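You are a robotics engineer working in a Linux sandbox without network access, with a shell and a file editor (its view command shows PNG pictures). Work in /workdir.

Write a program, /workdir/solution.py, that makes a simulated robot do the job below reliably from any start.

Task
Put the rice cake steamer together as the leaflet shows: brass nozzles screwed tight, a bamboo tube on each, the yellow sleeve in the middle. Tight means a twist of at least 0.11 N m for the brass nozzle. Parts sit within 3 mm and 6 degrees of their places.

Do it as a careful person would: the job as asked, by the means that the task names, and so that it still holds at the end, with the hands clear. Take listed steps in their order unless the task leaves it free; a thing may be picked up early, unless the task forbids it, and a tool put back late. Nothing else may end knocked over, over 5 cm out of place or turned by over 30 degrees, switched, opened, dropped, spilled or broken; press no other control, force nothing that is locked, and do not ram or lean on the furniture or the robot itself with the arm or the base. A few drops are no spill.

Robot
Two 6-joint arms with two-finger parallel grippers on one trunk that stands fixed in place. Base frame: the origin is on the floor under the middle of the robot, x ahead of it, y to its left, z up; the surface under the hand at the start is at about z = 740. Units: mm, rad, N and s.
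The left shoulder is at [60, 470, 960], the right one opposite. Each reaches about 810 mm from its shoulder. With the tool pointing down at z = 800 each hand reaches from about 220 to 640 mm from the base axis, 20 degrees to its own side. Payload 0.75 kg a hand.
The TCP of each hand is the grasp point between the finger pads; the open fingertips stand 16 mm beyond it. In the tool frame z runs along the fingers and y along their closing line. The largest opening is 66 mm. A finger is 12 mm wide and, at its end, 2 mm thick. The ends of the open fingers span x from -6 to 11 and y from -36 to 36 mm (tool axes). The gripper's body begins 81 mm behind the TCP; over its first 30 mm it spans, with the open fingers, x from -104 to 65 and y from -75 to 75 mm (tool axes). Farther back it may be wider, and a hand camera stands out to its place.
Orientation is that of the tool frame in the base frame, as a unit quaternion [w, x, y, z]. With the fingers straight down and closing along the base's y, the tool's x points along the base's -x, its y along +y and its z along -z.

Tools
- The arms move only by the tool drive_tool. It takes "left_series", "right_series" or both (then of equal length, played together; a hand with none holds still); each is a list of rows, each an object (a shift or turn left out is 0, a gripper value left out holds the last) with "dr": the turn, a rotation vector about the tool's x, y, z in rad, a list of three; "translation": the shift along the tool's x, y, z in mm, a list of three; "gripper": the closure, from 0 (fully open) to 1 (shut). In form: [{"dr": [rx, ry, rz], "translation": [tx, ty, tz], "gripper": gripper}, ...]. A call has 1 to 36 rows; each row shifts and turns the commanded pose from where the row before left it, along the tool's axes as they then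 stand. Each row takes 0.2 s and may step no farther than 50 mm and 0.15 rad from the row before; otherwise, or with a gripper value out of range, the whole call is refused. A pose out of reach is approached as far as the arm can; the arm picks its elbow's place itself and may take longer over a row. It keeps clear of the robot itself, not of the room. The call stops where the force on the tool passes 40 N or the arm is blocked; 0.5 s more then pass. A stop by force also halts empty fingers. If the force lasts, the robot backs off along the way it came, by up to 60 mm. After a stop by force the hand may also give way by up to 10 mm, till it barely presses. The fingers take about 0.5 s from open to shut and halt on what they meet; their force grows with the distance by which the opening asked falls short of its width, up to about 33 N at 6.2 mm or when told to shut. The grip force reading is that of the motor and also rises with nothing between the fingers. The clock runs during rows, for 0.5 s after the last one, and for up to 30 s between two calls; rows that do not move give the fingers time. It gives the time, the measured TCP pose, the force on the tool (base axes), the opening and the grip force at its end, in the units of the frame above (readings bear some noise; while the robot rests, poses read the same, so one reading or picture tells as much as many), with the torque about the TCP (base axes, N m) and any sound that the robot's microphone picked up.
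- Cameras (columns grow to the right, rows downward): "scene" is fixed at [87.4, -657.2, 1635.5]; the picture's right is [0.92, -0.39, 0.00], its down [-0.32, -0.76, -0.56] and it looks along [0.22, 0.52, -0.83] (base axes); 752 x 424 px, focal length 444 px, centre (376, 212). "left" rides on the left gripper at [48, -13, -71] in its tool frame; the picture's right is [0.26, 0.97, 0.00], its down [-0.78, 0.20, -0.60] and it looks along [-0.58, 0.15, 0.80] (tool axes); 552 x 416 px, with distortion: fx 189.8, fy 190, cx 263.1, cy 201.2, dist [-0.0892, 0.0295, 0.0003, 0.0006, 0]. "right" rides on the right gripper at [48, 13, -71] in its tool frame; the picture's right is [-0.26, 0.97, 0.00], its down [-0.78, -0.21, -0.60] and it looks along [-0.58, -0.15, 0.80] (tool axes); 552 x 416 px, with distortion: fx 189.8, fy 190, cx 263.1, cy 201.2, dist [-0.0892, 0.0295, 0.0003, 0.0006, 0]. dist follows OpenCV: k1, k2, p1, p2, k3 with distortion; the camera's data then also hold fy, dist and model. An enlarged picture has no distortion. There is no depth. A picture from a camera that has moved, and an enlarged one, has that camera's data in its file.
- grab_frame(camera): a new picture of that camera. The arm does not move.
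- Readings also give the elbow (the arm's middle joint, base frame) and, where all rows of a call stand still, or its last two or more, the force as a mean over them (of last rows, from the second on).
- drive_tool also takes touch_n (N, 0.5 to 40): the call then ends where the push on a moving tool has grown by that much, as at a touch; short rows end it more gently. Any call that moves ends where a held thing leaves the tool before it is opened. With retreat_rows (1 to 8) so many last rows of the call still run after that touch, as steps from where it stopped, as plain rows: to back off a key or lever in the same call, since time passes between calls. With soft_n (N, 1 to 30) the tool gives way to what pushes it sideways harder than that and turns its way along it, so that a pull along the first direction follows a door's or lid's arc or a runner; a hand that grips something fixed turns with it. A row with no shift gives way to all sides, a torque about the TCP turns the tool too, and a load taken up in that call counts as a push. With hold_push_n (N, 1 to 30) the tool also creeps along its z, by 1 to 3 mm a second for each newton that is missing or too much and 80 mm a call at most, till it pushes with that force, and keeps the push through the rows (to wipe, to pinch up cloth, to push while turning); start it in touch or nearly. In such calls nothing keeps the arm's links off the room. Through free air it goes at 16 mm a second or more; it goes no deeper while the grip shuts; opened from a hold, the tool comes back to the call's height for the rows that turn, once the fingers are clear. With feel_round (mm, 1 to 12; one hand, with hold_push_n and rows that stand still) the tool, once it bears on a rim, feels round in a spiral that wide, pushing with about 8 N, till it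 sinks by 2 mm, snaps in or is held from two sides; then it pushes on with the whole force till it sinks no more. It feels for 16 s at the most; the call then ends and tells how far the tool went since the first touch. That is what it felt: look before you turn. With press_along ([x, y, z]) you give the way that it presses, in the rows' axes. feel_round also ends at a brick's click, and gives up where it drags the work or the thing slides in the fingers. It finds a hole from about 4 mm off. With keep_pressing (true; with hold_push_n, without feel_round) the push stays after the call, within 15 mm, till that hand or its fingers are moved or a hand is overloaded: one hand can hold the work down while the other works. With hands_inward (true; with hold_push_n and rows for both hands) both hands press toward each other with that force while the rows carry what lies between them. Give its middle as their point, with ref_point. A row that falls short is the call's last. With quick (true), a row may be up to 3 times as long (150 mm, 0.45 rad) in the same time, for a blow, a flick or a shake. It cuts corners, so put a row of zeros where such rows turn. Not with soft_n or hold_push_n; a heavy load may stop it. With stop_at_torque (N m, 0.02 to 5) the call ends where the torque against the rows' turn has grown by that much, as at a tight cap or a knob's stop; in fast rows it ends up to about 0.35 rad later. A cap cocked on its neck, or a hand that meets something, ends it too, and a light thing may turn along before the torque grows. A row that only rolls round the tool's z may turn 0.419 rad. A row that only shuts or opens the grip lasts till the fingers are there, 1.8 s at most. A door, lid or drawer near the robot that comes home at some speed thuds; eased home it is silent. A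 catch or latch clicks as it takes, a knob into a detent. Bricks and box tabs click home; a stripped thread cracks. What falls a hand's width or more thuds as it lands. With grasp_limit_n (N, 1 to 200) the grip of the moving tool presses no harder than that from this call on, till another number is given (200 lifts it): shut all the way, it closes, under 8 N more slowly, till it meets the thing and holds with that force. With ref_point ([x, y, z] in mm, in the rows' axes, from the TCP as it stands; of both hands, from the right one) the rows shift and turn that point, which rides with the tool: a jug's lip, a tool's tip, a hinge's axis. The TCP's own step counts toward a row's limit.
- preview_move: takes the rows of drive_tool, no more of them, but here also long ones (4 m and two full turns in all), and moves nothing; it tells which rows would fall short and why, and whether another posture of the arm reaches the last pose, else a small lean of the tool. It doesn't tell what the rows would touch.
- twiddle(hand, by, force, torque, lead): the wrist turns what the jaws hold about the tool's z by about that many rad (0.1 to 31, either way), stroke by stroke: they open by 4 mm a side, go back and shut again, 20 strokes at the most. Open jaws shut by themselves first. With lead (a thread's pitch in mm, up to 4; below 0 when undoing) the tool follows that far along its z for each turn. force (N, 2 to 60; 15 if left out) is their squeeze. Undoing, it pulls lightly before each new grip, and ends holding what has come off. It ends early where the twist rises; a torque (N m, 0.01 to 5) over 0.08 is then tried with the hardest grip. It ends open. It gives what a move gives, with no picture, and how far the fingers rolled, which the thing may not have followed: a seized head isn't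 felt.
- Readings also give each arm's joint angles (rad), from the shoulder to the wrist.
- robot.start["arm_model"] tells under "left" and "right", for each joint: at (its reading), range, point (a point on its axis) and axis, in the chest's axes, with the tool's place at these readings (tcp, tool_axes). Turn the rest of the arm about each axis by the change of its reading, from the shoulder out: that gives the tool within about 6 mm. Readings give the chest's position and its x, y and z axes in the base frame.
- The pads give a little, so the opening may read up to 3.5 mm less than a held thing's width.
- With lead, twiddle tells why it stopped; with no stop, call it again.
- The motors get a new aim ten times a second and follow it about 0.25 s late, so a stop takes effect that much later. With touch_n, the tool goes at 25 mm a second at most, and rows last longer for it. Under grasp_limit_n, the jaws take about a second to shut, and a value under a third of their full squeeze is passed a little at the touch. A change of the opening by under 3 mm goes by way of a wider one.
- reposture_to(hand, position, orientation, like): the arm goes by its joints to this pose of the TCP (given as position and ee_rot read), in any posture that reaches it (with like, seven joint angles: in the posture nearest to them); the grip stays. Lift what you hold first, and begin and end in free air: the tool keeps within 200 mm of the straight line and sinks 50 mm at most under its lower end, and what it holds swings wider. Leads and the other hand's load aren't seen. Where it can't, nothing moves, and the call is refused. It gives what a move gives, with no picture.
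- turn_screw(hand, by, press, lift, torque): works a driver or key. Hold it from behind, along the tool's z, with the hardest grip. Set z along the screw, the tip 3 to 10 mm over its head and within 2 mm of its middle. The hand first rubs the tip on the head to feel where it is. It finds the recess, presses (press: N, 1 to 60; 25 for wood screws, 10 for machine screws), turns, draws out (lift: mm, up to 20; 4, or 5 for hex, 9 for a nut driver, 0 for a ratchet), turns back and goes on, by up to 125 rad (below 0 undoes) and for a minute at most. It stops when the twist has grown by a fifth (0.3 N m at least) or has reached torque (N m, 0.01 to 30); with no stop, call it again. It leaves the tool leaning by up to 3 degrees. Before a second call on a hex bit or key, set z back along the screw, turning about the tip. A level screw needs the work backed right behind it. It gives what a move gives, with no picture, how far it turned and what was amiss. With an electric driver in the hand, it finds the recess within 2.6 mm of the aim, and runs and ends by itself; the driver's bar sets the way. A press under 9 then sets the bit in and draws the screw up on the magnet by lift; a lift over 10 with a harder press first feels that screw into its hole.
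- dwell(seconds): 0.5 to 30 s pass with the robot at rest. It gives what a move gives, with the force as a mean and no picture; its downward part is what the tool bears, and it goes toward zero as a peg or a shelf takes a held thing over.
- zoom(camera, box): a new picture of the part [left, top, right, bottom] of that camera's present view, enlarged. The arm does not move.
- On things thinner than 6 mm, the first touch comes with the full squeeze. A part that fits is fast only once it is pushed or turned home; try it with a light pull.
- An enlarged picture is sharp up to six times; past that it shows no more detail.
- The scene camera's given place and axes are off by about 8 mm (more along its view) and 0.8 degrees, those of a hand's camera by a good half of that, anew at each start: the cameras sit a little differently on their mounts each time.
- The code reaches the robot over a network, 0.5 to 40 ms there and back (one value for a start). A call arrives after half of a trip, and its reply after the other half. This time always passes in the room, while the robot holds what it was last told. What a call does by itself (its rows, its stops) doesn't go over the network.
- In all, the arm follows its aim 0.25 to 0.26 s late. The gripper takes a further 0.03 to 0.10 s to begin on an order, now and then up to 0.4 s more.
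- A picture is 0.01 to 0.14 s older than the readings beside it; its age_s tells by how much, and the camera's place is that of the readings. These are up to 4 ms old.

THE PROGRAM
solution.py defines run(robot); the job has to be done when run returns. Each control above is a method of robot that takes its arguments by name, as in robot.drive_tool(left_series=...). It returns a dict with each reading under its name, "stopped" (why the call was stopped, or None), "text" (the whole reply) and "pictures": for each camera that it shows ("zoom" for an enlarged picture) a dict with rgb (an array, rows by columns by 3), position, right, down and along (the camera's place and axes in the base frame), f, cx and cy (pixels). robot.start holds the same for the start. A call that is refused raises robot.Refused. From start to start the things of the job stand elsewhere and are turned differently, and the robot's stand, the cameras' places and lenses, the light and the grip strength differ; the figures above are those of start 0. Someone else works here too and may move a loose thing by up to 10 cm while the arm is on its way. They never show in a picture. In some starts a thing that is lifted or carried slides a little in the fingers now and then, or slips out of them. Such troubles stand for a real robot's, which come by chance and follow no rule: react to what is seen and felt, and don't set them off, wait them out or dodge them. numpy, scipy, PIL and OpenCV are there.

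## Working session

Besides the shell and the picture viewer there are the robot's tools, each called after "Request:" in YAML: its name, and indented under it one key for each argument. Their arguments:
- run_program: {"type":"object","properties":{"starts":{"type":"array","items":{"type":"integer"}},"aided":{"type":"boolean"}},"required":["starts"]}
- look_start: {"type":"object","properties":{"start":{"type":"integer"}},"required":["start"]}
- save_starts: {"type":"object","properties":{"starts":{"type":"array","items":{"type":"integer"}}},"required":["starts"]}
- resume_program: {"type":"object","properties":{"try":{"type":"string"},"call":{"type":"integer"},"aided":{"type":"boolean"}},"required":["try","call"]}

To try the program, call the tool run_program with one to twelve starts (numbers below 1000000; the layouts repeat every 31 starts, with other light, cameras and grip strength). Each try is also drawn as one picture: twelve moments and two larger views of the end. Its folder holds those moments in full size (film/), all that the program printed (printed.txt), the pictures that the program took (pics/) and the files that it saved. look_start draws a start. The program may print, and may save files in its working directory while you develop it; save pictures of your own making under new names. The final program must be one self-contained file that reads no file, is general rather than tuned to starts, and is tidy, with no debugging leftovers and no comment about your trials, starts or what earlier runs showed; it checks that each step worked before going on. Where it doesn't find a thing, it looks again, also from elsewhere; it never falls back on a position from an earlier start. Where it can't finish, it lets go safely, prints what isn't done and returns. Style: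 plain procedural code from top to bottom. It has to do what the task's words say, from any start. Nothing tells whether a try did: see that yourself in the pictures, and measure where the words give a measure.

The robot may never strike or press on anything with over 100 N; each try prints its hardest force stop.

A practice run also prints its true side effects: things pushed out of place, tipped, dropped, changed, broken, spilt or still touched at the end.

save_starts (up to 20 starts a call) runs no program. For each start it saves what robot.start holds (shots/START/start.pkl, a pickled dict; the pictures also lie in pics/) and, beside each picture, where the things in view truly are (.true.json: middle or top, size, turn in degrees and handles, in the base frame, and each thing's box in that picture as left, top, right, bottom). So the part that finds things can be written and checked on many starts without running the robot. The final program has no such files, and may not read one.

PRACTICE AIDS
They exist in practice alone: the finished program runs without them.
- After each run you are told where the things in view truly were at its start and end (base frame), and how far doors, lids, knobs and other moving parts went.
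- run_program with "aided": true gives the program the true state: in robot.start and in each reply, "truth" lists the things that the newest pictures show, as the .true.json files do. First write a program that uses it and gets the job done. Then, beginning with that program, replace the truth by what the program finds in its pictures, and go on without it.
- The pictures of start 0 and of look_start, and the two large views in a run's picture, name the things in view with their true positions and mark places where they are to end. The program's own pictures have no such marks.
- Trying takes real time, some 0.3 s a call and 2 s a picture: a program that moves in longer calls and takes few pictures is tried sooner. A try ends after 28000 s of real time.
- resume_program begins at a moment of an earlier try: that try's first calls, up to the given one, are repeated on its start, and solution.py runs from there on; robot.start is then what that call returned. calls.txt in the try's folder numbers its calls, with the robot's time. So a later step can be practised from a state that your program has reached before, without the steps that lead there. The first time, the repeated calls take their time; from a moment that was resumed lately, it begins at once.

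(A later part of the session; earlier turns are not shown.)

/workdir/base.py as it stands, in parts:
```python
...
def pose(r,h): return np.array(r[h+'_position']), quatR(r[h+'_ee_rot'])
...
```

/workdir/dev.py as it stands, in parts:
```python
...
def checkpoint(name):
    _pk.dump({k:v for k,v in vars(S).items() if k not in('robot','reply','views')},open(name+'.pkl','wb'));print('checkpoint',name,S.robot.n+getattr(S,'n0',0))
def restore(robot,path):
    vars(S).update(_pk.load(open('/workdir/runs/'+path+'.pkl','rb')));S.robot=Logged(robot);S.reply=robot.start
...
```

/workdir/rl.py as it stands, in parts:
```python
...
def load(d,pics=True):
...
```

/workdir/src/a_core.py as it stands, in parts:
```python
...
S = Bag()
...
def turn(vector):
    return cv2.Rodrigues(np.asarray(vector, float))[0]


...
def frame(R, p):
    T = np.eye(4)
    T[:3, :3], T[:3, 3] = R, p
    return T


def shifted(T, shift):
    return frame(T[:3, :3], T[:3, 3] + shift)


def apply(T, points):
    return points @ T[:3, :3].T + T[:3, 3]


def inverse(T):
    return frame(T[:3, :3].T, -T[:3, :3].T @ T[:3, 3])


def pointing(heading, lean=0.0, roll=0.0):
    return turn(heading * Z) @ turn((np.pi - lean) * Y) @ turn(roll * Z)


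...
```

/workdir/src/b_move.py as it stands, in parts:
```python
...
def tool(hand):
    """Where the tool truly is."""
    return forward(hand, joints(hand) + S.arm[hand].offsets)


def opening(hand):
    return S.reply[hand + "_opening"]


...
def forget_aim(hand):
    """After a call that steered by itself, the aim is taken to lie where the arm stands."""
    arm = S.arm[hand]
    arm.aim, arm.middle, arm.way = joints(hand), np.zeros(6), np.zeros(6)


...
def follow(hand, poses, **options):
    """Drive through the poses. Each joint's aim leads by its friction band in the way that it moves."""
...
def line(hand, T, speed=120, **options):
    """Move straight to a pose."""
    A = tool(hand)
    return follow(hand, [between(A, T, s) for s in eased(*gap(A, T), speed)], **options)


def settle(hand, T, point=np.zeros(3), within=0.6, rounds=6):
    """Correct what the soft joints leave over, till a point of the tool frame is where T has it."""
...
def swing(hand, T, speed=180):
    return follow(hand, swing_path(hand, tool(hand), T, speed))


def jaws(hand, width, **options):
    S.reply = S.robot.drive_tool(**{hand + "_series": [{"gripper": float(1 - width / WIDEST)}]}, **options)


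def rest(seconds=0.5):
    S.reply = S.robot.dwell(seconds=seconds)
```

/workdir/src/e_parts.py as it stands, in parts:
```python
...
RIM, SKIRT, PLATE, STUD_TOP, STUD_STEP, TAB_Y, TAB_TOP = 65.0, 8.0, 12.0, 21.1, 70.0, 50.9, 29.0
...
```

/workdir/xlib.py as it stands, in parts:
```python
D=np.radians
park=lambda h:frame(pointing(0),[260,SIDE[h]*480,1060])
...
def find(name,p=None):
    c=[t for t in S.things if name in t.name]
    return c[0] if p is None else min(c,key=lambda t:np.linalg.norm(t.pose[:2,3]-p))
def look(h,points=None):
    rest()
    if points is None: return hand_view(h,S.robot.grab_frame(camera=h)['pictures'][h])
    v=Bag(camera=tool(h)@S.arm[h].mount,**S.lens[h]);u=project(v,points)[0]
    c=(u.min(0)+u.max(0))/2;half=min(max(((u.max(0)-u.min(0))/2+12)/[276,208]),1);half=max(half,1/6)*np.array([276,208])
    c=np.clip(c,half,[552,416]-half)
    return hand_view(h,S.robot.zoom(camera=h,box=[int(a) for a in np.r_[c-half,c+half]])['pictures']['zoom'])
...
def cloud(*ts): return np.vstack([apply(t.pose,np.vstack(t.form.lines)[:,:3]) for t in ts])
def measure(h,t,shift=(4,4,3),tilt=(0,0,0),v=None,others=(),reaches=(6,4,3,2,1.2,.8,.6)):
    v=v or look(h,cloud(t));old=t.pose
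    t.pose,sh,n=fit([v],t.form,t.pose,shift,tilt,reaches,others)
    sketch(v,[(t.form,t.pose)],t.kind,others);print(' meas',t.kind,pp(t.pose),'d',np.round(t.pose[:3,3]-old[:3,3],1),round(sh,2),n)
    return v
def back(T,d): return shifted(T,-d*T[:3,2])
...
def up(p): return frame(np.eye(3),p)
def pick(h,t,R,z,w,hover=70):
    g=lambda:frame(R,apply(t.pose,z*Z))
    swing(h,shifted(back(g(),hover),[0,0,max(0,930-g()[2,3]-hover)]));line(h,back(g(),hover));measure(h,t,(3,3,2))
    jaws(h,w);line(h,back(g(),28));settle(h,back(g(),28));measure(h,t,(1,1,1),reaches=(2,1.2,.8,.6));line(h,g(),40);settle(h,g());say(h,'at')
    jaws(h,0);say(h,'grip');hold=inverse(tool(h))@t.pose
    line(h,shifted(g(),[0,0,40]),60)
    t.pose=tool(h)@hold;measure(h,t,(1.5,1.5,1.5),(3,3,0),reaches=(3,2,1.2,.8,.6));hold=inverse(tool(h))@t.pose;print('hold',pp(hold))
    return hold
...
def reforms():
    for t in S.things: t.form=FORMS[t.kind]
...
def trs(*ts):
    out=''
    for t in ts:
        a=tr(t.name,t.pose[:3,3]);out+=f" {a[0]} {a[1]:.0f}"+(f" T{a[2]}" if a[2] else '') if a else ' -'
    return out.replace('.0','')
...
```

```bash
cd /workdir; cat dev.py xlib.py exp.py build.sh; cat off.py jba.py rl.py mont.py t_tab.py t_lay.py
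```

```text
import pickle as _pk, time as _tm
np.set_printoptions(suppress=True,precision=2,linewidth=200)
class Logged:
    def __init__(s,robot):
        s.r=robot;s.start=robot.start;s.Refused=robot.Refused;s.n=0;s.truth=robot.start.get('truth');s.f=open('log.pkl','wb');s.put('start',{},robot.start)
    def put(s,name,k,r):
        r=dict(r)
        r['pictures']={c:{**p,'rgb':cv2.imencode('.png',p['rgb'],[cv2.IMWRITE_PNG_COMPRESSION,1])[1]} for c,p in r.get('pictures',{}).items()}
        _pk.dump((name,k,r),s.f);s.f.flush()
    def __getattr__(s,name):
        def f(**k):
            r=getattr(s.r,name)(**k);s.n+=1;s.put(name,k,r)
            if r.get('pictures') and 'truth' in r: s.truth=r['truth']
            return r
        return f
def checkpoint(name):
    _pk.dump({k:v for k,v in vars(S).items() if k not in('robot','reply','views')},open(name+'.pkl','wb'));print('checkpoint',name,S.robot.n+getattr(S,'n0',0))
def restore(robot,path):
    vars(S).update(_pk.load(open('/workdir/runs/'+path+'.pkl','rb')));S.robot=Logged(robot);S.reply=robot.start
def sketch(view,items,name,others=()):
    a=view.rgb.copy()
    for form,T in items:
        p,t=visible_edges(view,form,T,others)
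        for u in project(view,p)[0]: cv2.circle(a,tuple(int(v*16) for v in u),12,(255,0,255),-1,cv2.LINE_AA,4)
    cv2.imwrite(f'd{S.robot.n:04d}_{name}.png',a[...,::-1])
def pp(T): return f"{np.round(T[:3,3],1)} z{np.round(np.degrees(T[:2,2]),1)} yaw{np.degrees(np.arctan2(T[1,0],T[0,0])):.1f}"
D=np.radians
park=lambda h:frame(pointing(0),[260,SIDE[h]*480,1060])
def begin(robot):
    S.robot=robot=Logged(robot);S.reply=robot.start
    S.arm={h:Bag(offsets=np.zeros(6),band=JOINT_BAND.copy()) for h in SIDE}
    for h in SIDE: forget_aim(h)
    swing('right',park('right'));views=[];S.true={}
    for h,s in SIDE.items():
        raw=[]
        for x,y,z,hd,ln in ((340,80,960,-35,0),(455,40,960,-25,25),(440,200,990,15,25),(450,330,940,-20,25),(460,470,960,5,20),(330,480,980,20,5),(330,330,950,-50,5),(340,190,1000,25,0)):
            swing(h,frame(pointing(D(hd*s),D(ln)),[x,y*s,z]))
            raw.append((S.reply,robot.grab_frame(camera=h)['pictures'][h]))
            for t in robot.truth or []: S.true[t['name'],tuple(t['centre'])]=t
        swing(h,park(h));last=S.reply;Ms=[]
        for S.reply,c in raw: Ms.append(inverse(read_pose(h))@given_pose(c))
        M=frame(Rotation.from_matrix([m[:3,:3] for m in Ms]).mean().as_matrix(),np.mean(Ms,0)[:3,3])
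        S.arm[h].given_mount=M;S.arm[h].mount=find_mount(h,[c for _,c in raw],M)
        for S.reply,c in raw: views.append(hand_view(h,c))
        S.reply=last
    S.spots=calibrate(views);S.things=[]
    for t in S.true.values():
        k=t['name'].split()[-1]
        if k in FORMS:
            T=frame(turn(D(t['yaw'])*Z),[*t['centre'][:2],t['foot_top_z'][0]])
            T,sh,n=fit([v for v in views if np.linalg.norm(v.camera[:3,3]-T[:3,3])<450],FORMS[k],T,(8,8,3),(0,0,2*(k in('lid','boiler'))),(8,6,4,3,2,1.2,1))
            S.things.append(Bag(kind=k,name=t['name'],form=FORMS[k],pose=T))
def find(name,p=None):
    c=[t for t in S.things if name in t.name]
    return c[0] if p is None else min(c,key=lambda t:np.linalg.norm(t.pose[:2,3]-p))
def look(h,points=None):
    rest()
    if points is None: return hand_view(h,S.robot.grab_frame(camera=h)['pictures'][h])
    v=Bag(camera=tool(h)@S.arm[h].mount,**S.lens[h]);u=project(v,points)[0]
    c=(u.min(0)+u.max(0))/2;half=min(max(((u.max(0)-u.min(0))/2+12)/[276,208]),1);half=max(half,1/6)*np.array([276,208])
    c=np.clip(c,half,[552,416]-half)
    return hand_view(h,S.robot.zoom(camera=h,box=[int(a) for a in np.r_[c-half,c+half]])['pictures']['zoom'])
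def lenses():
    S.lens={}
    for h in SIDE:
        v=make_view(S.robot.grab_frame(camera=h)['pictures'][h],None,h,66);S.lens[h]=dict(f=v.f,centre=v.centre,lens=v.lens)
def cloud(*ts): return np.vstack([apply(t.pose,np.vstack(t.form.lines)[:,:3]) for t in ts])
def measure(h,t,shift=(4,4,3),tilt=(0,0,0),v=None,others=(),reaches=(6,4,3,2,1.2,.8,.6)):
    v=v or look(h,cloud(t));old=t.pose
    t.pose,sh,n=fit([v],t.form,t.pose,shift,tilt,reaches,others)
    sketch(v,[(t.form,t.pose)],t.kind,others);print(' meas',t.kind,pp(t.pose),'d',np.round(t.pose[:3,3]-old[:3,3],1),round(sh,2),n)
    return v
def back(T,d): return shifted(T,-d*T[:3,2])
def say(h,what=''):
    r=S.reply;print(what,pp(tool(h)),'F',r[h+'_wrist_force'],'M',r[h+'_torque'],'w',r[h+'_opening'],r[h+'_grasp_force'],r['stopped'] or '')
def up(p): return frame(np.eye(3),p)
def pick(h,t,R,z,w,hover=70):
    g=lambda:frame(R,apply(t.pose,z*Z))
    swing(h,shifted(back(g(),hover),[0,0,max(0,930-g()[2,3]-hover)]));line(h,back(g(),hover));measure(h,t,(3,3,2))
    jaws(h,w);line(h,back(g(),28));settle(h,back(g(),28));measure(h,t,(1,1,1),reaches=(2,1.2,.8,.6));line(h,g(),40);settle(h,g());say(h,'at')
    jaws(h,0);say(h,'grip');hold=inverse(tool(h))@t.pose
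    line(h,shifted(g(),[0,0,40]),60)
    t.pose=tool(h)@hold;measure(h,t,(1.5,1.5,1.5),(3,3,0),reaches=(3,2,1.2,.8,.6));hold=inverse(tool(h))@t.pose;print('hold',pp(hold))
    return hold
def tr(name,p):
    c=[t for t in S.reply.get('truth') or [] if name in t['name']]
    if not c: return None
    t=min(c,key=lambda t:np.linalg.norm(np.array(t['centre'][:2])-p[:2]));return (t['centre'],t['yaw'],t['tilt'])
def rollto(h,a,step=.4,**k):
    n=int(np.ceil(abs(a)/step));S.reply=S.robot.drive_tool(**{h+'_series':[{'dr':[0,0,a/n]}]*n+[{}]},**k)
    S.arm[h].aim[5]-=SIDE[h]*a
    if S.reply['stopped']: forget_aim(h)
def reforms():
    for t in S.things: t.form=FORMS[t.kind]
def twist(h): return SIDE[h]*(joints(h)[5]-S.arm[h].aim[5])*7.3-0.07
def trs(*ts):
    out=''
    for t in ts:
        a=tr(t.name,t.pose[:3,3]);out+=f" {a[0]} {a[1]:.0f}"+(f" T{a[2]}" if a[2] else '') if a else ' -'
    return out.replace('.0','')
def rolled(h,T,q6):
    q=backward(h,T);q[5]=q6;return forward(h,q)
def run(robot):
    restore(robot,'016_start2/t');reforms();rest()
    h='left';B=find('boiler');L=find('lid');forget_aim(h)
    jaws(h,40);line(h,shifted(tool(h),[0,0,110]));jaws(h,66)
    swing(h,frame(pointing(0),[360,40,960]));measure(h,L,(3,3,1),(0,0,1),others=[find('nozzle',[405,108])])
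    N=find('nozzle',[332,418])
    hold=pick(h,N,pointing(D(20)),31,40)
    line(h,shifted(tool(h),[0,0,110]));R=pointing(D(95))
    goal=lambda z:frame(R,apply(L.pose,np.array([0,0,z]))-R@hold[:3,3])
    swing(h,goal(70));line(h,goal(STUD_TOP+10),60);settle(h,goal(STUD_TOP+10),hold[:3,3])
    N.pose=tool(h)@hold;v=look(h,cloud(L,N));measure(h,N,(1,1,1),(2,2,0),v=v,reaches=(2,1.2,.8,.6));measure(h,L,(1.5,1.5,1),(0,0,.5),v=v,others=[N],reaches=(2,1.2,.8,.6));hold=inverse(tool(h))@N.pose
    z=STUD_TOP+3;line(h,goal(z),25);settle(h,goal(z),hold[:3,3],within=.4)
    st=lambda w:print(w,np.round(apply(inverse(L.pose)@tool(h),hold[:3,3]),1),'tw',twist(h).round(2),S.reply[h+'_wrist_force'][2],trs(N,L,B))
    line(h,goal(PLATE+1),25);st('on');checkpoint('on')
    for s in range(6):
        for k in range(3):
            rollto(h,1.8);st('')
            if twist(h)>.1: break
        if twist(h)>.1: break
        N.pose=tool(h)@hold;jaws(h,30);line(h,shifted(tool(h),[0,0,5]),40)
        rollto(h,joints(h)[5]-2.7);measure(h,N,(2,2,3),(0,0,0));R=tool(h)[:3,:3];R=pointing(np.arctan2(-R[1,0],-R[0,0]))
        g=frame(R,N.pose[:3,3]+[0,0,31.5]);line(h,g,30);settle(h,g,within=.4);jaws(h,0);hold=inverse(tool(h))@N.pose;follow(h,[shifted(g,[0,0,-3])]);st('grip')
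    for k in range(4): rollto(h,.05);st('+')
    N.pose=tool(h)@hold;jaws(h,40);line(h,shifted(tool(h),[0,0,110]));jaws(h,66)
    swing(h,frame(pointing(0),[360,40,960]));v=measure(h,L,(3,3,1),(0,0,1),others=[N]);measure(h,N,v=v);measure(h,B,(3,3,1),(0,0,1),v=v,others=[L])
    swing(h,park(h));checkpoint('two')
cd /workdir; cat src/*.py dev.py xlib.py exp.py > solution.py
import glob,json,pickle,sys,time
for _f in sorted(glob.glob('/workdir/src/*.py')): exec(compile(open(_f).read(),_f,'exec'))
from rl import load
from mont import mont
np.set_printoptions(suppress=True,precision=2,linewidth=200)
def given(c): return frame(Rotation.from_matrix(np.array([c['right'],c['down'],c['along']]).T).as_matrix(),c['position'])
def draw(view,items,k=1.0,others=(),gam=1):
    a=cv2.resize((255*(view.rgb/255)**gam).astype(np.uint8),None,fx=k,fy=k,interpolation=cv2.INTER_CUBIC)
    a[cv2.resize(view.usable.astype(np.uint8),a.shape[1::-1])==0]//=2
    for form,T in items:
        p,t=visible_edges(view,form,T,others)
        for u in project(view,p)[0]: cv2.circle(a,tuple(int(v*16) for v in (u+.5)*k-.5),14,(255,0,255),-1,cv2.LINE_AA,4)
    return a
def truth(s):
    th={}
    for c in ['scene','left','right']:
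        for t in json.load(open(f'/workdir/shots/{s}/pics/000_{c}.true.json'))['things']: th[(t['name'],tuple(t['centre']))]=t
    return list(th.values())
def surveyed(d,n=8,cal=True):
    L=load(d);S.arm={};S.reply=L[0][2];raw={h:[] for h in SIDE}
    for nm,k,r in L:
        if 'left_opening' in r: S.reply=r
        if nm=='grab_frame' and k['camera'] in SIDE: raw[k['camera']].append((S.reply,r['pictures'][k['camera']]))
    views=[];more=[]
    for h in SIDE:
        Ms=[]
        for S.reply,c in raw[h][:n]: Ms.append(inverse(read_pose(h))@given_pose(c))
        M=frame(Rotation.from_matrix([m[:3,:3] for m in Ms]).mean().as_matrix(),np.mean(Ms,0)[:3,3])
        S.arm[h]=Bag(offsets=np.zeros(6),given_mount=M,mount=find_mount(h,[c for _,c in raw[h][:n]],M))
        for i,(S.reply,c) in enumerate(raw[h]): (views if i<n else more).append(hand_view(h,c))
    spots=calibrate(views) if cal else None
    for v in more: place_view(v)
    return views,more,spots
def cal(s):
    S.arm,views,more,spots=pickle.load(open(f'cal{s}.pkl','rb'))
    for v in views+more:
        w=make_view({'rgb':v.rgb,'f':1,'cx':0,'cy':0},None,None,None);v.gx,v.gy=w.gx,w.gy
    return views,more,spots
def views_of(d,ck):
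    vars(S).update(pickle.load(open(f'runs/{ck}.pkl','rb')));out=[]
    for nm,k,r in load(d):
        if 'left_opening' in r: S.reply=r
        if nm in('grab_frame','zoom') and k['camera'] in SIDE: out.append(hand_view(k['camera'],list(r['pictures'].values())[0]))
    return out
at=lambda *p,yaw=0:frame(turn(np.radians(yaw)*Z),p)
exec(open('off.py').read())
def old_views(d):
    L=pickle.load(open(f'runs/{d}/log.pkl','rb'));views=[]
    for h,S.reply,p in L:
        if h in SIDE: views.append(hand_view(h,list(p['pictures'].values())[0]))
    return views
def things_of(s):
    out=[]
    for t in truth(s):
        k=t['name'].split()[-1]
        if k in FORMS and not t['tilt']: out.append(Bag(kind=k,form=FORMS[k],pose=at(*t['centre'][:2],t['foot_top_z'][0],yaw=t['yaw'])))
    for t in out: t.true=t.pose.copy()
    return out
def grav(h,q):
    # gravity torque on joints 2,3,5 (N m), rough
    a=q[1];b=q[1]+q[2];T=forward(h,q);r=turn(-SIDE[h]*q[0]*Z)[:,0];zz=T[:3,2]@r
    e=(59.55*np.cos(a)+300*np.sin(a))/1000;w=.3*np.sin(b)
    return np.array([9.81*(.8*e/2+.7*(e+w/2)+.9*(e+w+.09*zz)),9.81*(.7*w/2+.9*(w+.09*zz)),9.81*.9*.09*zz])
def jba(views,things,extra=False,xy=5.,zs=.3,reaches=(8,6,4,3,2,1.5,1.2,1,1),dims=False,verbose=True):
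    NP=15;sp=np.r_[np.radians([.6,1,1,3,3,3]),[.5,.5,.8],np.radians([.3]*3),np.radians([.3,.5,1])*(1 if extra else 1e-4)]
    x={h:np.r_[S.arm[h].offsets,np.zeros(9)] for h in SIDE}
    def cam(v,y):
        q=v.joints+y[:6];q[[1,2,4]]+=y[12:]*(grav(v.hand,v.joints)-[6.5,3.4,0]);M=S.arm[v.hand].mount
        return forward(v.hand,q)@frame(turn(y[9:12])@M[:3,:3],M[:3,3]+y[6:9])
    n=2*NP+4*len(things);firm=np.r_[1/sp**2,1/sp**2,np.concatenate([1/np.array([xy,xy,zs,.03 if t.kind in('lid','boiler') else 1e-6])**2 for t in things])]
    for reach in reaches:
        rows=[];tag=[]
        for i,v in enumerate(views):
            y=x[v.hand];C=v.camera=cam(v,y);k0=NP*(v.hand=='right')
            Jc=np.array([np.r_[(c[:3,3]-C[:3,3]),turn_vector(c[:3,:3]@C[:3,:3].T)]/1e-5 for c in (cam(v,y+1e-5*e) for e in np.eye(NP))]).T
            for j,t in enumerate(things):
                if np.linalg.norm(C[:3,3]-t.pose[:3,3])>400: continue
                P,tg=visible_edges(v,t.form,t.pose,[o for o in things if o is not t])
                if len(P)<20: continue
                off,clear,pull,scale=match_edges(v,P,tg,reach);J=np.zeros((len(P),n));Jv=-np.c_[pull,np.cross(P-C[:3,3],pull)]
                J[:,k0:k0+NP]=Jv@Jc;J[:,2*NP+4*j:2*NP+4*j+4]=np.c_[pull,np.cross(P-t.pose[:3,3],pull)[:,2]]
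                rows.append(np.c_[off,clear,scale,0*off+i,0*off+j,Jv,J])
        R=np.vstack(rows);off,clear,scale,J=R[:,0],R[:,1],R[:,2],R[:,11:];spr=np.hypot(.3,.4/scale)
        away=np.r_[x['left'],x['right'],np.concatenate([np.r_[t.pose[:3,3]-t.true[:3,3],turn_vector(t.pose[:3,:3]@t.true[:3,:3].T)[2]] for t in things])];st=np.zeros(n)
        for lo in (.6,.4,.25,.25):
            w=clear/(1+((off-J@st)/np.maximum(lo*reach,spr))**2)**2/spr**2/10;H=J.T@(J*w[:,None])+np.diag(firm);st=np.linalg.solve(H,J.T@(w*off)-firm*away)
        x['left']+=st[:NP];x['right']+=st[NP:2*NP]
        for t,s in zip(things,st[2*NP:].reshape(-1,4)): t.pose=frame(turn(s[3]*Z)@t.pose[:3,:3],t.pose[:3,3]+s[:3])
    res=off-J@st;share=clear*np.exp(-.5*(res/(1.3*spr))**2);sd=np.sqrt(np.diag(np.linalg.inv(H)))
    for v in views: v.camera=cam(v,x[v.hand])
    print('share',share.mean().round(3),len(res))
    if verbose:
      for k,h in enumerate(SIDE): print(h,np.degrees(x[h][:6]),x[h][6:9],np.degrees(x[h][9:]),'\n  sd',np.degrees(sd[k*NP:k*NP+6]),sd[k*NP+6:k*NP+9],np.degrees(sd[k*NP+9:k*NP+15]))
      for j,t in enumerate(things): print('   ',t.kind,t.true[:3,3],t.pose[:3,3]-t.true[:3,3],share[R[:,4]==j].mean().round(2) if (R[:,4]==j).any() else '')
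    return x,R,w,res
if __name__=='__main__':
    views,more,spots=cal(0);del views,more
    views=old_views('004_start0')
    for extra in (0,1):
        th=things_of(0);x,R,w,res=jba(views,th,extra,zs=3)
import pickle,cv2,glob,numpy as np
def load(d,pics=True):
    if not d.startswith('runs'): d=glob.glob('runs/'+d+'*')[0] if '_' not in d else 'runs/'+d
    out=[];f=open(d+'/log.pkl','rb')
    while True:
        try: n,k,r=pickle.load(f)
        except (EOFError,pickle.UnpicklingError): break
        if pics:
            for p in r['pictures'].values(): p['rgb']=cv2.imdecode(p['rgb'],1)
        out.append((n,k,r))
    return out
import sys,numpy as np
from PIL import Image
def mont(files,cols,out,scale=1.0):
    ims=[Image.open(f).convert('RGB') if isinstance(f,str) else Image.fromarray(f) for f in files]
    ims=[i.resize((int(i.width*scale),int(i.height*scale)),Image.LANCZOS) for i in ims]
    w=max(i.width for i in ims);h=max(i.height for i in ims)
    M=Image.new('RGB',(w*cols,h*((len(ims)+cols-1)//cols)))
    for k,i in enumerate(ims): M.paste(i,(k%cols*w,k//cols*h))
    M.save(out)
if __name__=='__main__':
    mont(sys.argv[3:],int(sys.argv[1]),'/workdir/m.png',float(sys.argv[2]))
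import pickle,json,numpy as np
for s in range(16):
    th={}
    for c in ['scene','left','right']:
        for t in json.load(open(f'shots/{s}/pics/000_{c}.true.json'))['things']:
            th[(t['name'],tuple(t['centre']))]=t
    out=[]
    for k,t in sorted(th.items()):
        n={'bamboo tube':'T','brass nozzle':'N','green rattan sleeve':'G','red rattan sleeve':'R','yellow rattan sleeve':'Y','steamer boiler':'B','steamer lid':'L','steamer leaflet':'leaf','tube board':'tb','nozzle board':'nb'}[t['name']]
        out.append(f"{n}({t['centre'][0]:.0f},{t['centre'][1]:.0f},{t['centre'][2]:.0f}"+(f" y{t['yaw']:.0f}" if n in('B','L','leaf') or t['tilt'] else '')+(f" TILT{t['tilt']}" if t['tilt'] else '')+')')
    print(s,' '.join(out))
d=pickle.load(open(f'shots/3/start.pkl','rb'))
print(d.keys())
for s in range(16):
    d=pickle.load(open(f'shots/{s}/start.pkl','rb'))
    p=d['pictures']
    print(s,d['arm_model']['left']['point'][1],p['scene']['f'],p['scene']['rgb'].shape,p['left']['f'],p['left']['cx'],p['left']['cy'],p['left']['dist'],p['right']['f'],p['right']['cx'])
exec(open('off.py').read())
ims=[]
for s in range(16):
    a=np.full((400,520,3),255,np.uint8);P=lambda p:(int(260-p[1]*.42),int(420-p[0]*.45*.42/.45*1.0-30))
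    for h in SIDE: cv2.circle(a,P(shoulder(h)),int(595*.42),(200,200,255),1)
    th=truth(s);th.sort(key=lambda t:'board' not in t['name'])
    for t in th:
        c=np.array(t['centre'][:2]);n=t['name']
        col={'bamboo':(190,160,60),'brass':(255,120,0),'green':(0,150,0),'red':(220,0,0),'yellow':(240,220,0)}.get(n.split()[0])
        if col and t['tilt']<80: cv2.circle(a,P(c),int(t['size'][1]/2*.42)+1,col,-1);continue
        R=turn(np.radians(t['yaw'])*Z)[:2,:2];q=np.array([[1,1],[1,-1],[-1,-1],[-1,1]])*np.array(t['size'][:2])/2@R.T+c
        cv2.fillPoly(a,[np.array([P(p) for p in q])],col or {'steamer boiler':(90,90,90),'steamer lid':(170,170,200),'steamer leaflet':(220,220,220)}.get(n,(235,210,170)))
    cv2.putText(a,str(s),(5,25),0,.9,(0,0,0),2);cv2.rectangle(a,(0,0),(519,399),(0,0,0));ims.append(a[:330])
mont(ims,4,'m.png',.9)
```

View /workdir/start0/pics/000_scene.png

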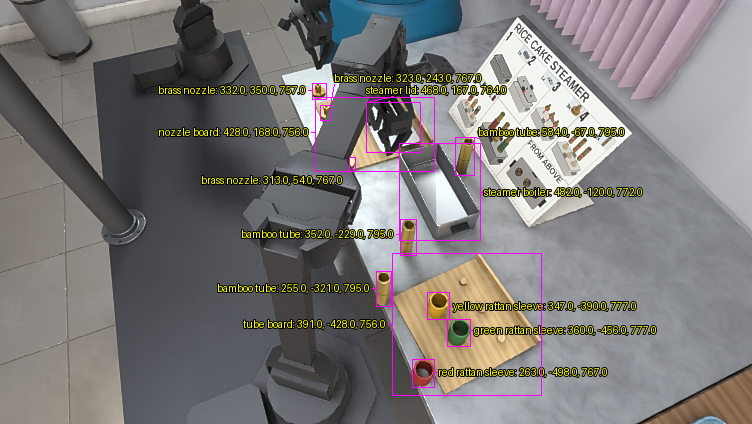

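```bash
cd /workdir; python t_lay.py; python t_tab.py | head -16
```

```text
0 T(255,-321,795) T(352,-229,795) T(584,-67,795) N(313,54,767) N(323,243,767) N(332,350,757) G(360,-456,777) nb(428,168,756) R(263,-498,767) B(482,-120,772 y-92) L(468,167,764 y-91) tb(391,-428,756) Y(347,-390,777)
1 T(388,-288,805) T(501,-90,754 y-156 TILT90) T(591,-113,795) N(309,190,757) N(313,265,757) N(331,467,763 y-163 TILT20) G(329,-208,767) nb(464,329,756) R(439,-155,777) B(476,26,772 y-8) leaf(771,2,873 y-102) L(504,327,764 y-93) tb(460,-255,756) Y(527,-408,767)
2 T(307,-293,805) T(359,-148,805) T(476,-253,805) N(273,273,757) N(332,418,767) N(586,182,757) G(555,-220,767) nb(445,366,756) R(316,-223,777) B(451,20,772 y-32) L(485,368,764 y-87) tb(403,-242,756) Y(373,-407,767)
3 T(311,-167,805) T(538,-207,795) T(588,50,795) N(315,-97,757) N(329,24,757) N(359,354,767) G(470,-411,767) nb(465,320,756) R(281,-303,767) B(439,24,772 y-94) leaf(750,19,873 y-82) L(505,319,764 y-91) tb(410,-255,756) Y(396,-335,777)
4 T(463,-166,795) T(480,-314,805) T(676,-218,795) N(378,137,762 y-132 TILT16) N(398,306,767) N(401,425,764 y128 TILT23) G(493,-439,767) R(442,-94,767) B(567,34,772 y-179) L(547,293,764 y-84) tb(510,-305,756) Y(379,-270,767)
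5 T(325,-100,795) T(371,-172,805) T(450,28,795) N(313,243,762 y77 TILT18) N(347,509,757) N(392,50,757) G(453,-298,777) nb(471,349,756) R(435,-445,759 y173 TILT90) B(568,14,772 y-88) L(516,410,764 y-90) tb(466,-273,756) Y(337,-293,767)
6 T(273,-15,795) T(452,-335,795) T(535,-234,795) N(275,409,757) N(288,106,757) N(301,286,767) G(395,-359,767) R(492,-121,777) B(436,77,772 y-85) L(383,534,761 y175 TILT6) tb(410,-205,756) Y(576,-90,767)
7 T(313,-108,795) T(377,-123,805) T(510,-323,795) N(329,247,757) N(342,541,767) N(393,456,767) G(422,-202,777) R(418,-12,767) B(594,137,772 y-91) L(517,443,764 y-84) tb(444,-141,756) Y(352,161,767)
8 T(304,-342,805) T(339,-505,754 y-180 TILT90) T(396,28,795) N(312,318,763 y179 TILT21) N(348,259,767) N(374,166,767) G(347,-143,767) nb(455,307,756) R(552,-231,767) B(504,-15,772 y-85) L(494,313,764 y-81) tb(397,-324,756) Y(384,-383,777)
9 T(401,-326,805) T(413,-158,805) T(461,-242,805) N(323,376,757) N(337,228,757) N(416,157,757) G(424,-99,767) nb(485,339,756) R(601,-278,767) B(571,13,772 y-98) L(525,339,764 y-91) tb(460,-255,756) Y(333,-102,759 y-151 TILT90)
10 T(302,-432,795) T(356,-232,805) T(451,-442,795) N(303,99,757) N(314,330,767) N(328,20,757) G(282,-122,767) nb(393,303,756) R(262,-241,777) B(441,-40,772 y-86) leaf(689,23,873 y-79) L(432,296,764 y-100) tb(360,-305,756) Y(423,-353,777)
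11 T(316,-185,795) T(396,-312,805) T(398,-262,805) N(358,149,767) N(415,267,767) N(452,366,763 y14 TILT21) G(427,-373,777) nb(491,202,756) R(318,-354,767) B(506,-101,772 y24) L(530,192,764 y-104) tb(455,-346,756) Y(588,-345,767)
12 T(296,-139,795) T(309,37,795) T(556,-295,795) N(270,409,757) N(362,-97,757) N(362,435,757) G(286,-438,767) nb(419,267,756) R(437,-447,767) B(499,-30,772 y-93) leaf(733,-84,873 y-90) L(459,266,764 y-91) tb(410,-305,756) Y(469,-263,777)
13 T(332,-100,795) T(449,-273,805) T(589,-294,795) N(326,125,757) N(392,257,767) N(415,6,757) G(532,-453,777) nb(497,219,756) R(586,-362,767) B(513,-132,772 y-11) L(536,211,764 y-101) tb(456,-354,756) Y(353,-431,777)
14 T(353,-292,795) T(356,-138,805) T(631,102,795) N(322,562,757) N(391,223,757) N(442,114,757) G(502,-89,777) nb(492,457,756) R(313,-59,767) B(540,125,772 y-90) leaf(802,88,873 y-80) L(532,459,764 y-88) tb(455,-159,756) Y(501,-325,767)
15 T(447,-345,805) T(533,-421,805) T(620,-245,795) N(325,227,762 y-83 TILT15) N(396,339,767) N(412,-123,757) G(392,-204,767) nb(478,233,756) R(352,-436,777) B(505,-13,772 y-4) L(517,223,764 y-105) tb(460,-355,756) Y(595,-397,767)
```

View /workdir/m.png

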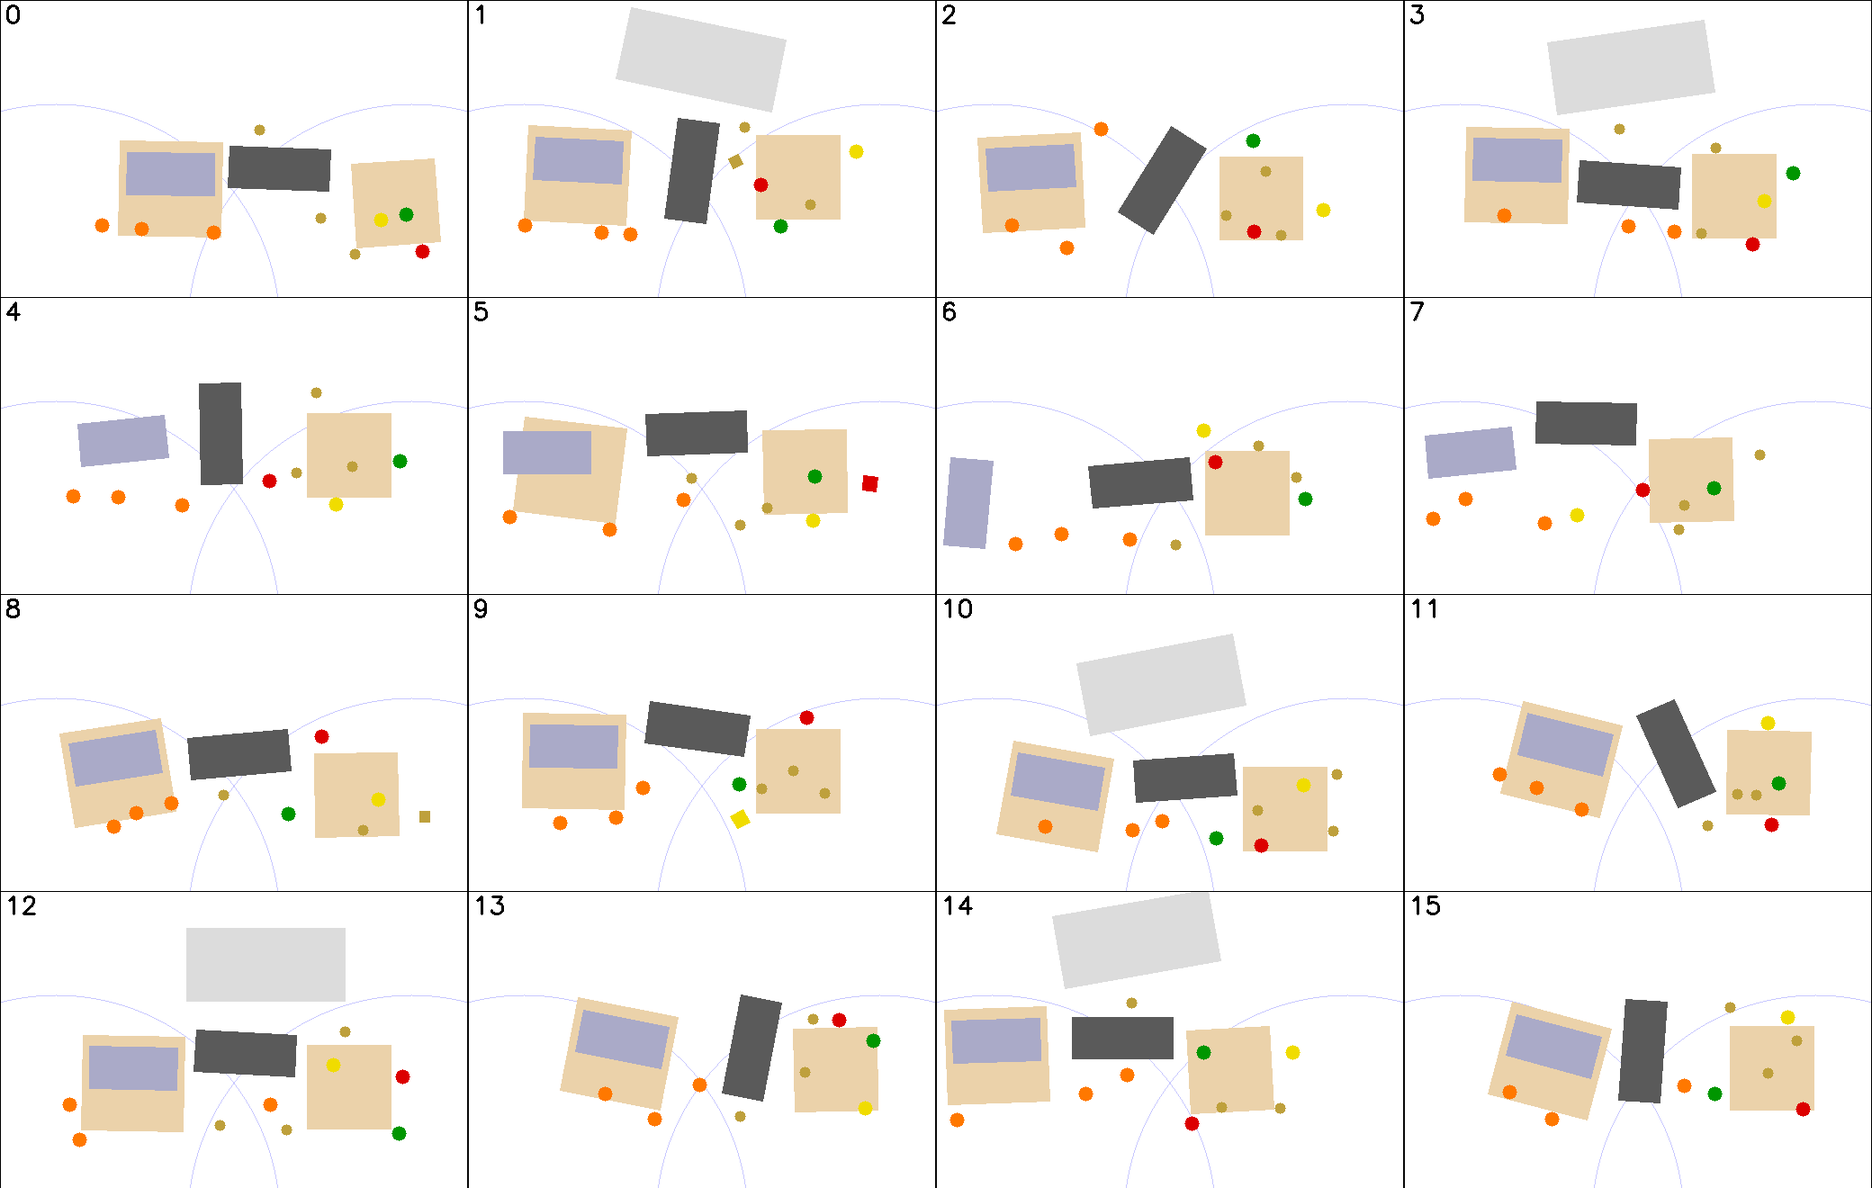

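```bash
cd /workdir; cat > exp.py <<'EOF'
def run(robot):
    restore(robot,'016_start2/t');reforms();rest()
    h='left';B=find('boiler');L=find('lid');forget_aim(h);N=find('nozzle',[405,108])
    jaws(h,40);line(h,shifted(tool(h),[0,0,110]));jaws(h,66)
    swing(h,frame(pointing(0),[360,40,960]));v=measure(h,L,(3,3,1),(0,0,1),others=[N]);N.pose=up(apply(L.pose,np.array([-70 if L.pose[1,0]<0 else 70,0,PLATE])));measure(h,N,(1,1,1),v=v,reaches=(2,1.2,.8))
    swing(h,park(h))
    h='right';U=find('tube',[359,-148]);Rd=find('red')
    def put(t,hold,R,seat,top,under,steps):
        goal=lambda z:frame(R,np.r_[under.pose[:2,3],z]-R@hold[:3,3])
        line(h,shifted(tool(h),[0,0,goal(top+30)[2,3]-tool(h)[2,3]]))
        swing(h,goal(top+30));settle(h,goal(top+12),hold[:3,3])
        t.pose=tool(h)@hold;v=look(h,cloud(under,t));measure(h,t,(1.5,1.5,1.5),(3,3,0),v=v,reaches=(3,2,1.2,.8,.6));measure(h,under,(3,3,1),(0,0,0) if under is N else (2,2,0),v=v,others=[t],reaches=(4,3,2,1.2,.8,.6));hold=inverse(tool(h))@t.pose
        ax=t.pose[:3,2];R=turn(np.cross(ax,Z))@tool(h)[:3,:3]
        if under is not N: under=Bag(pose=up(apply(under.pose,110*Z)))
        settle(h,goal(top+4),hold[:3,3],within=.4)
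        for z in steps:
            follow(h,[goal(z)]);p=apply(tool(h),hold[:3,3]);print(round(z),np.round(p-goal(z)[:3,3]-R@hold[:3,3],1),S.reply[h+'_wrist_force'],S.reply[h+'_opening'],trs(t))
        t.pose=tool(h)@hold;look(h);jaws(h,opening(h)+14);look(h);line(h,back(tool(h),70),60);jaws(h,66);measure(h,t,(3,3,5),(3,3,0));print(trs(t,N,L,B))
    hold=pick(h,U,pointing(D(50),D(35)),88,54)
    put(U,hold,pointing(D(57),D(35)),821,844,N,[843,840,836,831,826,822,819,816,813,810])
    checkpoint('tube')
    line(h,shifted(tool(h),[0,0,40]))
    hold=pick(h,Rd,pointing(D(45),D(45)),40,62)
    put(Rd,hold,pointing(D(50),D(45)),821,931,U,[931,928,925,920,912,900,885,870,855,840,830,823,819])
    swing(h,park(h));checkpoint('sleeve')
EOF
sh build.sh
```

```text
(no output)
```

Request:
resume_program:
  try: "016_start2"
  call: 318
  aided: true

```text
start 2: the program crashed; ended at 499 s after 40 calls; force stops 0; side effects: none; picture: runs/018_start2/film.png
truly, at the start (base frame, mm): steamer boiler middle [451.0, 20.0, 772.0], turned -32.0 degrees; steamer lid middle [485.0, 368.0, 764.0], turned -87.0 degrees; bamboo tube middle [307.0, -293.0, 805.0], turned -106.0 degrees; red rattan sleeve middle [316.0, -223.0, 777.0], turned -105.0 degrees; bamboo tube middle [476.0, -253.0, 805.0], turned -54.0 degrees; yellow rattan sleeve middle [373.0, -407.0, 767.0], turned 173.0 degrees; bamboo tube middle [359.0, -148.0, 805.0], turned -47.0 degrees; green rattan sleeve middle [555.0, -220.0, 767.0], turned 2.0 degrees; brass nozzle middle [273.0, 273.0, 757.0], turned -99.0 degrees; brass nozzle middle [332.0, 418.0, 767.0], turned -165.0 degrees; brass nozzle middle [586.0, 182.0, 757.0], turned -76.0 degrees; tube board middle [403.0, -242.0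, 756.0], turned -90.0 degrees; nozzle board middle [445.0, 366.0, 756.0], turned -87.0 degrees
truly, at the end (base frame, mm): steamer boiler middle [407.0, 37.0, 772.0], turned -90.0 degrees; steamer lid middle [407.0, 37.0, 811.0], turned -91.0 degrees; bamboo tube middle [307.0, -293.0, 805.0], turned -106.0 degrees; red rattan sleeve middle [316.0, -223.0, 777.0], turned -105.0 degrees; bamboo tube middle [476.0, -253.0, 805.0], turned -54.0 degrees; yellow rattan sleeve middle [373.0, -407.0, 767.0], turned 173.0 degrees; bamboo tube middle [359.0, -148.0, 805.0], turned -47.0 degrees; green rattan sleeve middle [555.0, -220.0, 767.0], turned 2.0 degrees; brass nozzle middle [408.0, 107.0, 826.0], turned 41.0 degrees; brass nozzle middle [332.0, 418.0, 767.0], turned -165.0 degrees; brass nozzle middle [586.0, 182.0, 757.0], turned -76.0 degrees; nozzle board middle [445.0, 366.0, 756.0], turned -87.0 degrees
 meas lid [404.1  39.2 798. ] z[0.1 0.2] yaw-90.3 d [0.2 0.1 0.7] 0.71 318
 meas nozzle [404.7 109.3 809.5] z[-0. -0.] yaw0.0 d [ 0.2  0.  -0.3] 0.77 146
 meas tube [ 356.8 -144.4  750.1] z[-0.  0.] yaw-47.0 d [-1.5  0.6  0.1] 0.57 65
 meas tube [ 356.8 -144.4  750.1] z[-0.  0.] yaw-47.0 d [0. 0. 0.] 0.0 0
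at [-296.1 -175.6 1176.8] z[-35.1  26.1] yaw-137.8 F [-1.6, 1.9, 1.2] M [0.2, 0.11, 0.03] w 53.9 0.0 
grip [-296.7 -176.4 1176.6] z[-35.3  25.9] yaw-137.5 F [-1.2, 1.7, 2.0] M [-0.04, -0.01, 0.02] w 0.0 25.5 
 meas tube [ 461.9 -575.2  839.4] z[ 7.6 51.8] yaw-38.5 d [0. 0. 0.] 0.0 0
hold [-394.7 -117.4 -663.9] z[-12.9  41.7] yaw90.7
Traceback (most recent call last):
  File "solution.py", line 712, in run
    put(U,hold,pointing(D(57),D(35)),821,844,N,[843,840,836,831,826,822,819,816,813,810])
    ~~~^^^^^^^^^^^^^^^^^^^^^^^^^^^^^^^^^^^^^^^^^^^^^^^^^^^^^^^^^^^^^^^^^^^^^^^^^^^^^^^^^^
  File "solution.py", line 702, in put
    line(h,shifted(tool(h),[0,0,goal(top+30)[2,3]-tool(h)[2,3]]))
    ~~~~^^^^^^^^^^^^^^^^^^^^^^^^^^^^^^^^^^^^^^^^^^^^^^^^^^^^^^^^^
  File "solution.py", line 190, in line
    return follow(hand, [between(A, T, s) for s in eased(*gap(A, T), speed)], **options)
  File "solution.py", line 155, in follow
    raise Trouble("a pose is out of reach")
<run_path>.Trouble: a pose is out of reach
```

```bash
cd /workdir; python - <<'EOF'
exec(open('off.py').read())
L=load('018_start2',False)
for i,(n,k,r) in enumerate(L):
    if n=='drive_tool' and 'right_series' in k:
        print(i,len(k['right_series']),r['time'],r['right_position'],r['right_joint angles'],r['stopped'],r['text'][:0])
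        if i<24: print('    ',[l for l in r['text'].split('\n') if not l.startswith(('left_','right_','chest','time'))][:4])
vars(S).update(pickle.load(open('runs/016_start2/t.pkl','rb')))
print(S.arm['right'].aim,S.arm['right'].middle,L[0][2]['right_joint angles'])
EOF
```

```text
9 10 447.7 [187.9, -279.4, 968.9] [0.782, -0.922, 0.0, 2.78, 0.463, 0.525, 0.161] None 
     ["right joints allow a turn about the tool's z of: [2.793, -3.142]"]
10 20 450.4 [190.2, -416.5, 971.8] [1.789, -1.424, 0.0, 2.82, -0.768, 1.614, 1.194] None 
     ["right hand out of reach, approached as far as the arm can: row 8 (row 8: the arm can't take that pose from this posture; short by 16.0 mm and 0.052 rad)", "right joints allow a turn about the tool's z of: [0.349, -0.175]"]
13 1 452.6 [190.4, -417.1, 972.2] [1.81, -1.424, 0.0, 2.82, -0.773, 1.63, 1.213] None 
     ["right joints allow a turn about the tool's z of: [0.349, -0.175]"]
14 36 454.7 [4.3, -338.4, 1097.9] [1.991, -0.326, 0.0, 1.909, -0.017, 2.187, 2.131] None 
     ['right hand out of reach, approached as far as the arm can: row 7 (row 7: joint 5 at its end (1 is at the shoulder); short by 7.0 mm and 0.017 rad)', "right joints allow a turn about the tool's z of: [0.873, -5.061]"]
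15 9 455.5 [3.5, -338.3, 1098.3] [1.991, -0.325, 0.0, 1.906, -0.014, 2.189, 2.133] None 
     ['right hand out of reach, approached as far as the arm can: row 1 (row 1: joint 5 at its end (1 is at the shoulder); short by 24.0 mm and 0.14 rad)', "right joints allow a turn about the tool's z of: [0.873, -5.061]"]
16 22 456.2 [4.1, -337.7, 1098.9] [1.991, -0.323, 0.0, 1.904, -0.019, 2.19, 2.135] None 
     ['right hand out of reach, approached as far as the arm can: row 1 (row 1: joint 5 at its end (1 is at the shoulder); short by 28.0 mm and 0.122 rad)', "right joints allow a turn about the tool's z of: [0.873, -5.061]"]
17 23 457.0 [4.1, -337.5, 1098.8] [1.991, -0.321, 0.0, 1.904, -0.019, 2.19, 2.135] None 
     ['right hand out of reach, approached as far as the arm can: row 1 (row 1: joint 5 at its end (1 is at the shoulder); short by 20.0 mm and 0.14 rad)', "right joints allow a turn about the tool's z of: [0.873, -5.061]"]
18 17 461.0 [-86.8, -145.4, 1218.2] [1.635, -0.6, 0.0, 2.168, 1.381, 0.695, -0.023] None 
     ["right joints allow a turn about the tool's z of: [2.967, -2.967]"]
19 15 463.8 [-20.5, -172.1, 1294.5] [1.824, -0.836, 0.0, 2.262, 2.958, 0.091, -2.007] None 
     ['right hand out of reach, approached as far as the arm can: row 6 (row 6: joint 4 at its end (1 is at the shoulder); short by 11.0 mm and 0.087 rad)', "right joints allow a turn about the tool's z of: [5.061, -1.047]"]
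20 22 465.0 [8.8, -196.0, 1288.8] [1.726, -0.881, 0.0, 2.48, 3.063, 0.555, -1.852] None 
     ['right hand out of reach, approached as far as the arm can: row 3 (row 3: joint 4 at its end (1 is at the shoulder); short by 4.0 mm and 0.052 rad)', "right joints allow a turn about the tool's z of: [4.887, -1.222]"]
21 11 467.8 [-167.4, -470.9, 1346.2] [2.599, -0.929, 0.0, 2.389, 2.337, 0.965, -1.847] None 
     ["right joints allow a turn about the tool's z of: [4.887, -1.222]"]
24 36 471.8 [-124.5, -165.3, 1290.8] [2.093, -0.609, 0.0, 2.293, 3.063, 0.552, -2.751] None 
25 36 477.3 [-46.1, -324.0, 1399.9] [2.103, -0.63, 0.0, 2.321, 3.056, 1.641, -1.524] None 
26 36 481.5 [-132.5, -199.1, 1315.3] [2.173, -0.719, 0.0, 2.236, 3.056, 0.326, -2.639] None 
27 36 482.3 [-126.9, -195.7, 1316.1] [2.154, -0.719, 0.0, 2.234, 3.058, 0.325, -2.639] None 
28 3 483.1 [-122.5, -190.0, 1311.4] [2.135, -0.719, 0.0, 2.231, 3.056, 0.29, -2.615] None 
29 22 483.8 [-120.8, -189.2, 1311.0] [2.128, -0.721, 0.0, 2.231, 3.047, 0.286, -2.601] None 
30 9 484.7 [-121.8, -187.1, 1318.6] [2.126, -0.707, 0.0, 2.211, 3.053, 0.304, -2.667] None 
31 17 485.6 [-115.1, -187.5, 1316.3] [2.112, -0.724, 0.0, 2.217, 3.054, 0.272, -2.667] None 
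32 8 487.3 [-179.0, -44.4, 1192.2] [1.951, -0.14, 0.0, 2.073, 2.56, 0.621, -1.609] None 
33 8 489.5 [-317.6, -208.9, 1219.4] [2.281, 0.086, 0.0, 2.044, 2.519, 1.457, -1.887] None 
34 17 491.0 [-297.2, -178.8, 1178.6] [2.424, 0.106, 0.0, 2.213, 3.063, 1.47, -1.758] None 
35 1 492.0 [-297.8, -179.6, 1178.4] [2.424, 0.106, 0.0, 2.215, 3.058, 1.47, -1.756] None 
36 36 496.1 [-131.1, -70.2, 973.3] [1.988, 0.086, 0.0, 2.492, 3.056, 0.871, -1.035] None 
37 36 496.8 [-127.6, -70.4, 968.1] [1.981, 0.079, 0.0, 2.492, 3.056, 0.833, -1.033] None 
38 12 497.8 [-125.0, -70.3, 961.0] [1.981, 0.077, 0.0, 2.491, 3.07, 0.787, -1.051] None 
[ 0.11 -0.42  2.07  2.58  1.88 -2.6 ] [ 0.16  0.12  0.02  2.18  0.26 -2.22] [0.867, -0.166, 0.0, 2.34, 0.457, 0.038, -0.431]
```

```bash
cd /workdir; ls runs; python - <<'EOF'
exec(open('off.py').read())
import glob
for d in ['008_start2','007_start3']:
  L=load(d,False);print(d)
  for i,(n,k,r) in enumerate(L):
    if n=='drive_tool' and 'right_series' in k and i<45:
        print(i,len(k['right_series']),r['time'],r['right_position'],r['right_joint angles'],r['stopped'],[l[60:] for l in r['text'].split('\n') if 'out of reach' in l])
EOF
```

```text
002_start0
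003_start0
004_start0
004_start10
005_start0
006_start1
007_start13
007_start3
007_start4
007_start6
007_start8
007_start9
008_start2
009_start2
010_start2
011_start2
012_start2
013_start2
014_start2
015_start2
016_start2
017_start2
018_start2
008_start2
1 12 3.1 [259.9, -481.9, 1061.1] [-0.07, -0.532, 0.0, 2.063, 0.009, 1.604, -0.068] None []
19 15 31.1 [333.5, -76.0, 952.4] [0.965, 0.459, 0.0, 1.279, -0.002, 1.415, 0.351] None []
21 7 33.1 [452.7, -39.9, 958.9] [0.894, 0.562, 0.0, 1.145, -0.213, 1.059, 0.527] None []
23 9 35.7 [442.1, -200.3, 992.6] [0.771, 0.222, 0.0, 1.573, -0.412, 1.134, 1.171] None []
25 10 38.3 [449.6, -326.0, 942.4] [0.353, 0.016, 0.0, 2.025, 0.003, 0.672, 0.007] None []
27 8 40.6 [456.5, -472.8, 955.1] [0.003, -0.019, 0.0, 1.995, -0.028, 0.826, 0.099] None []
29 7 42.6 [332.6, -480.2, 984.7] [-0.014, -0.312, 0.0, 2.155, -0.033, 1.203, 0.342] None []
31 14 46.0 [328.0, -332.0, 947.7] [0.457, -0.155, 0.0, 2.133, 0.031, 1.098, -0.424] None []
33 14 49.5 [340.6, -190.2, 999.0] [0.789, 0.141, 0.0, 1.597, -0.009, 1.408, 1.225] None []
35 12 52.5 [258.7, -477.4, 1062.9] [-0.056, -0.545, 0.0, 2.065, 0.019, 1.602, -0.056] None []
39 15 75.1 [329.9, -123.8, 977.1] [0.764, -0.072, 0.0, 2.246, 1.401, 0.328, -1.597] None []
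41 16 78.9 [203.2, -62.6, 978.6] [1.628, 0.222, 0.0, 1.876, -1.089, 1.22, 2.004] None []
44 18 83.3 [254.3, -480.7, 1062.9] [-0.058, -0.55, 0.0, 2.068, 0.003, 1.618, -0.007] None []
007_start3
1 13 3.6 [260.7, -481.6, 1060.7] [-0.068, -0.527, 0.0, 2.061, 0.01, 1.606, -0.072] None []
```

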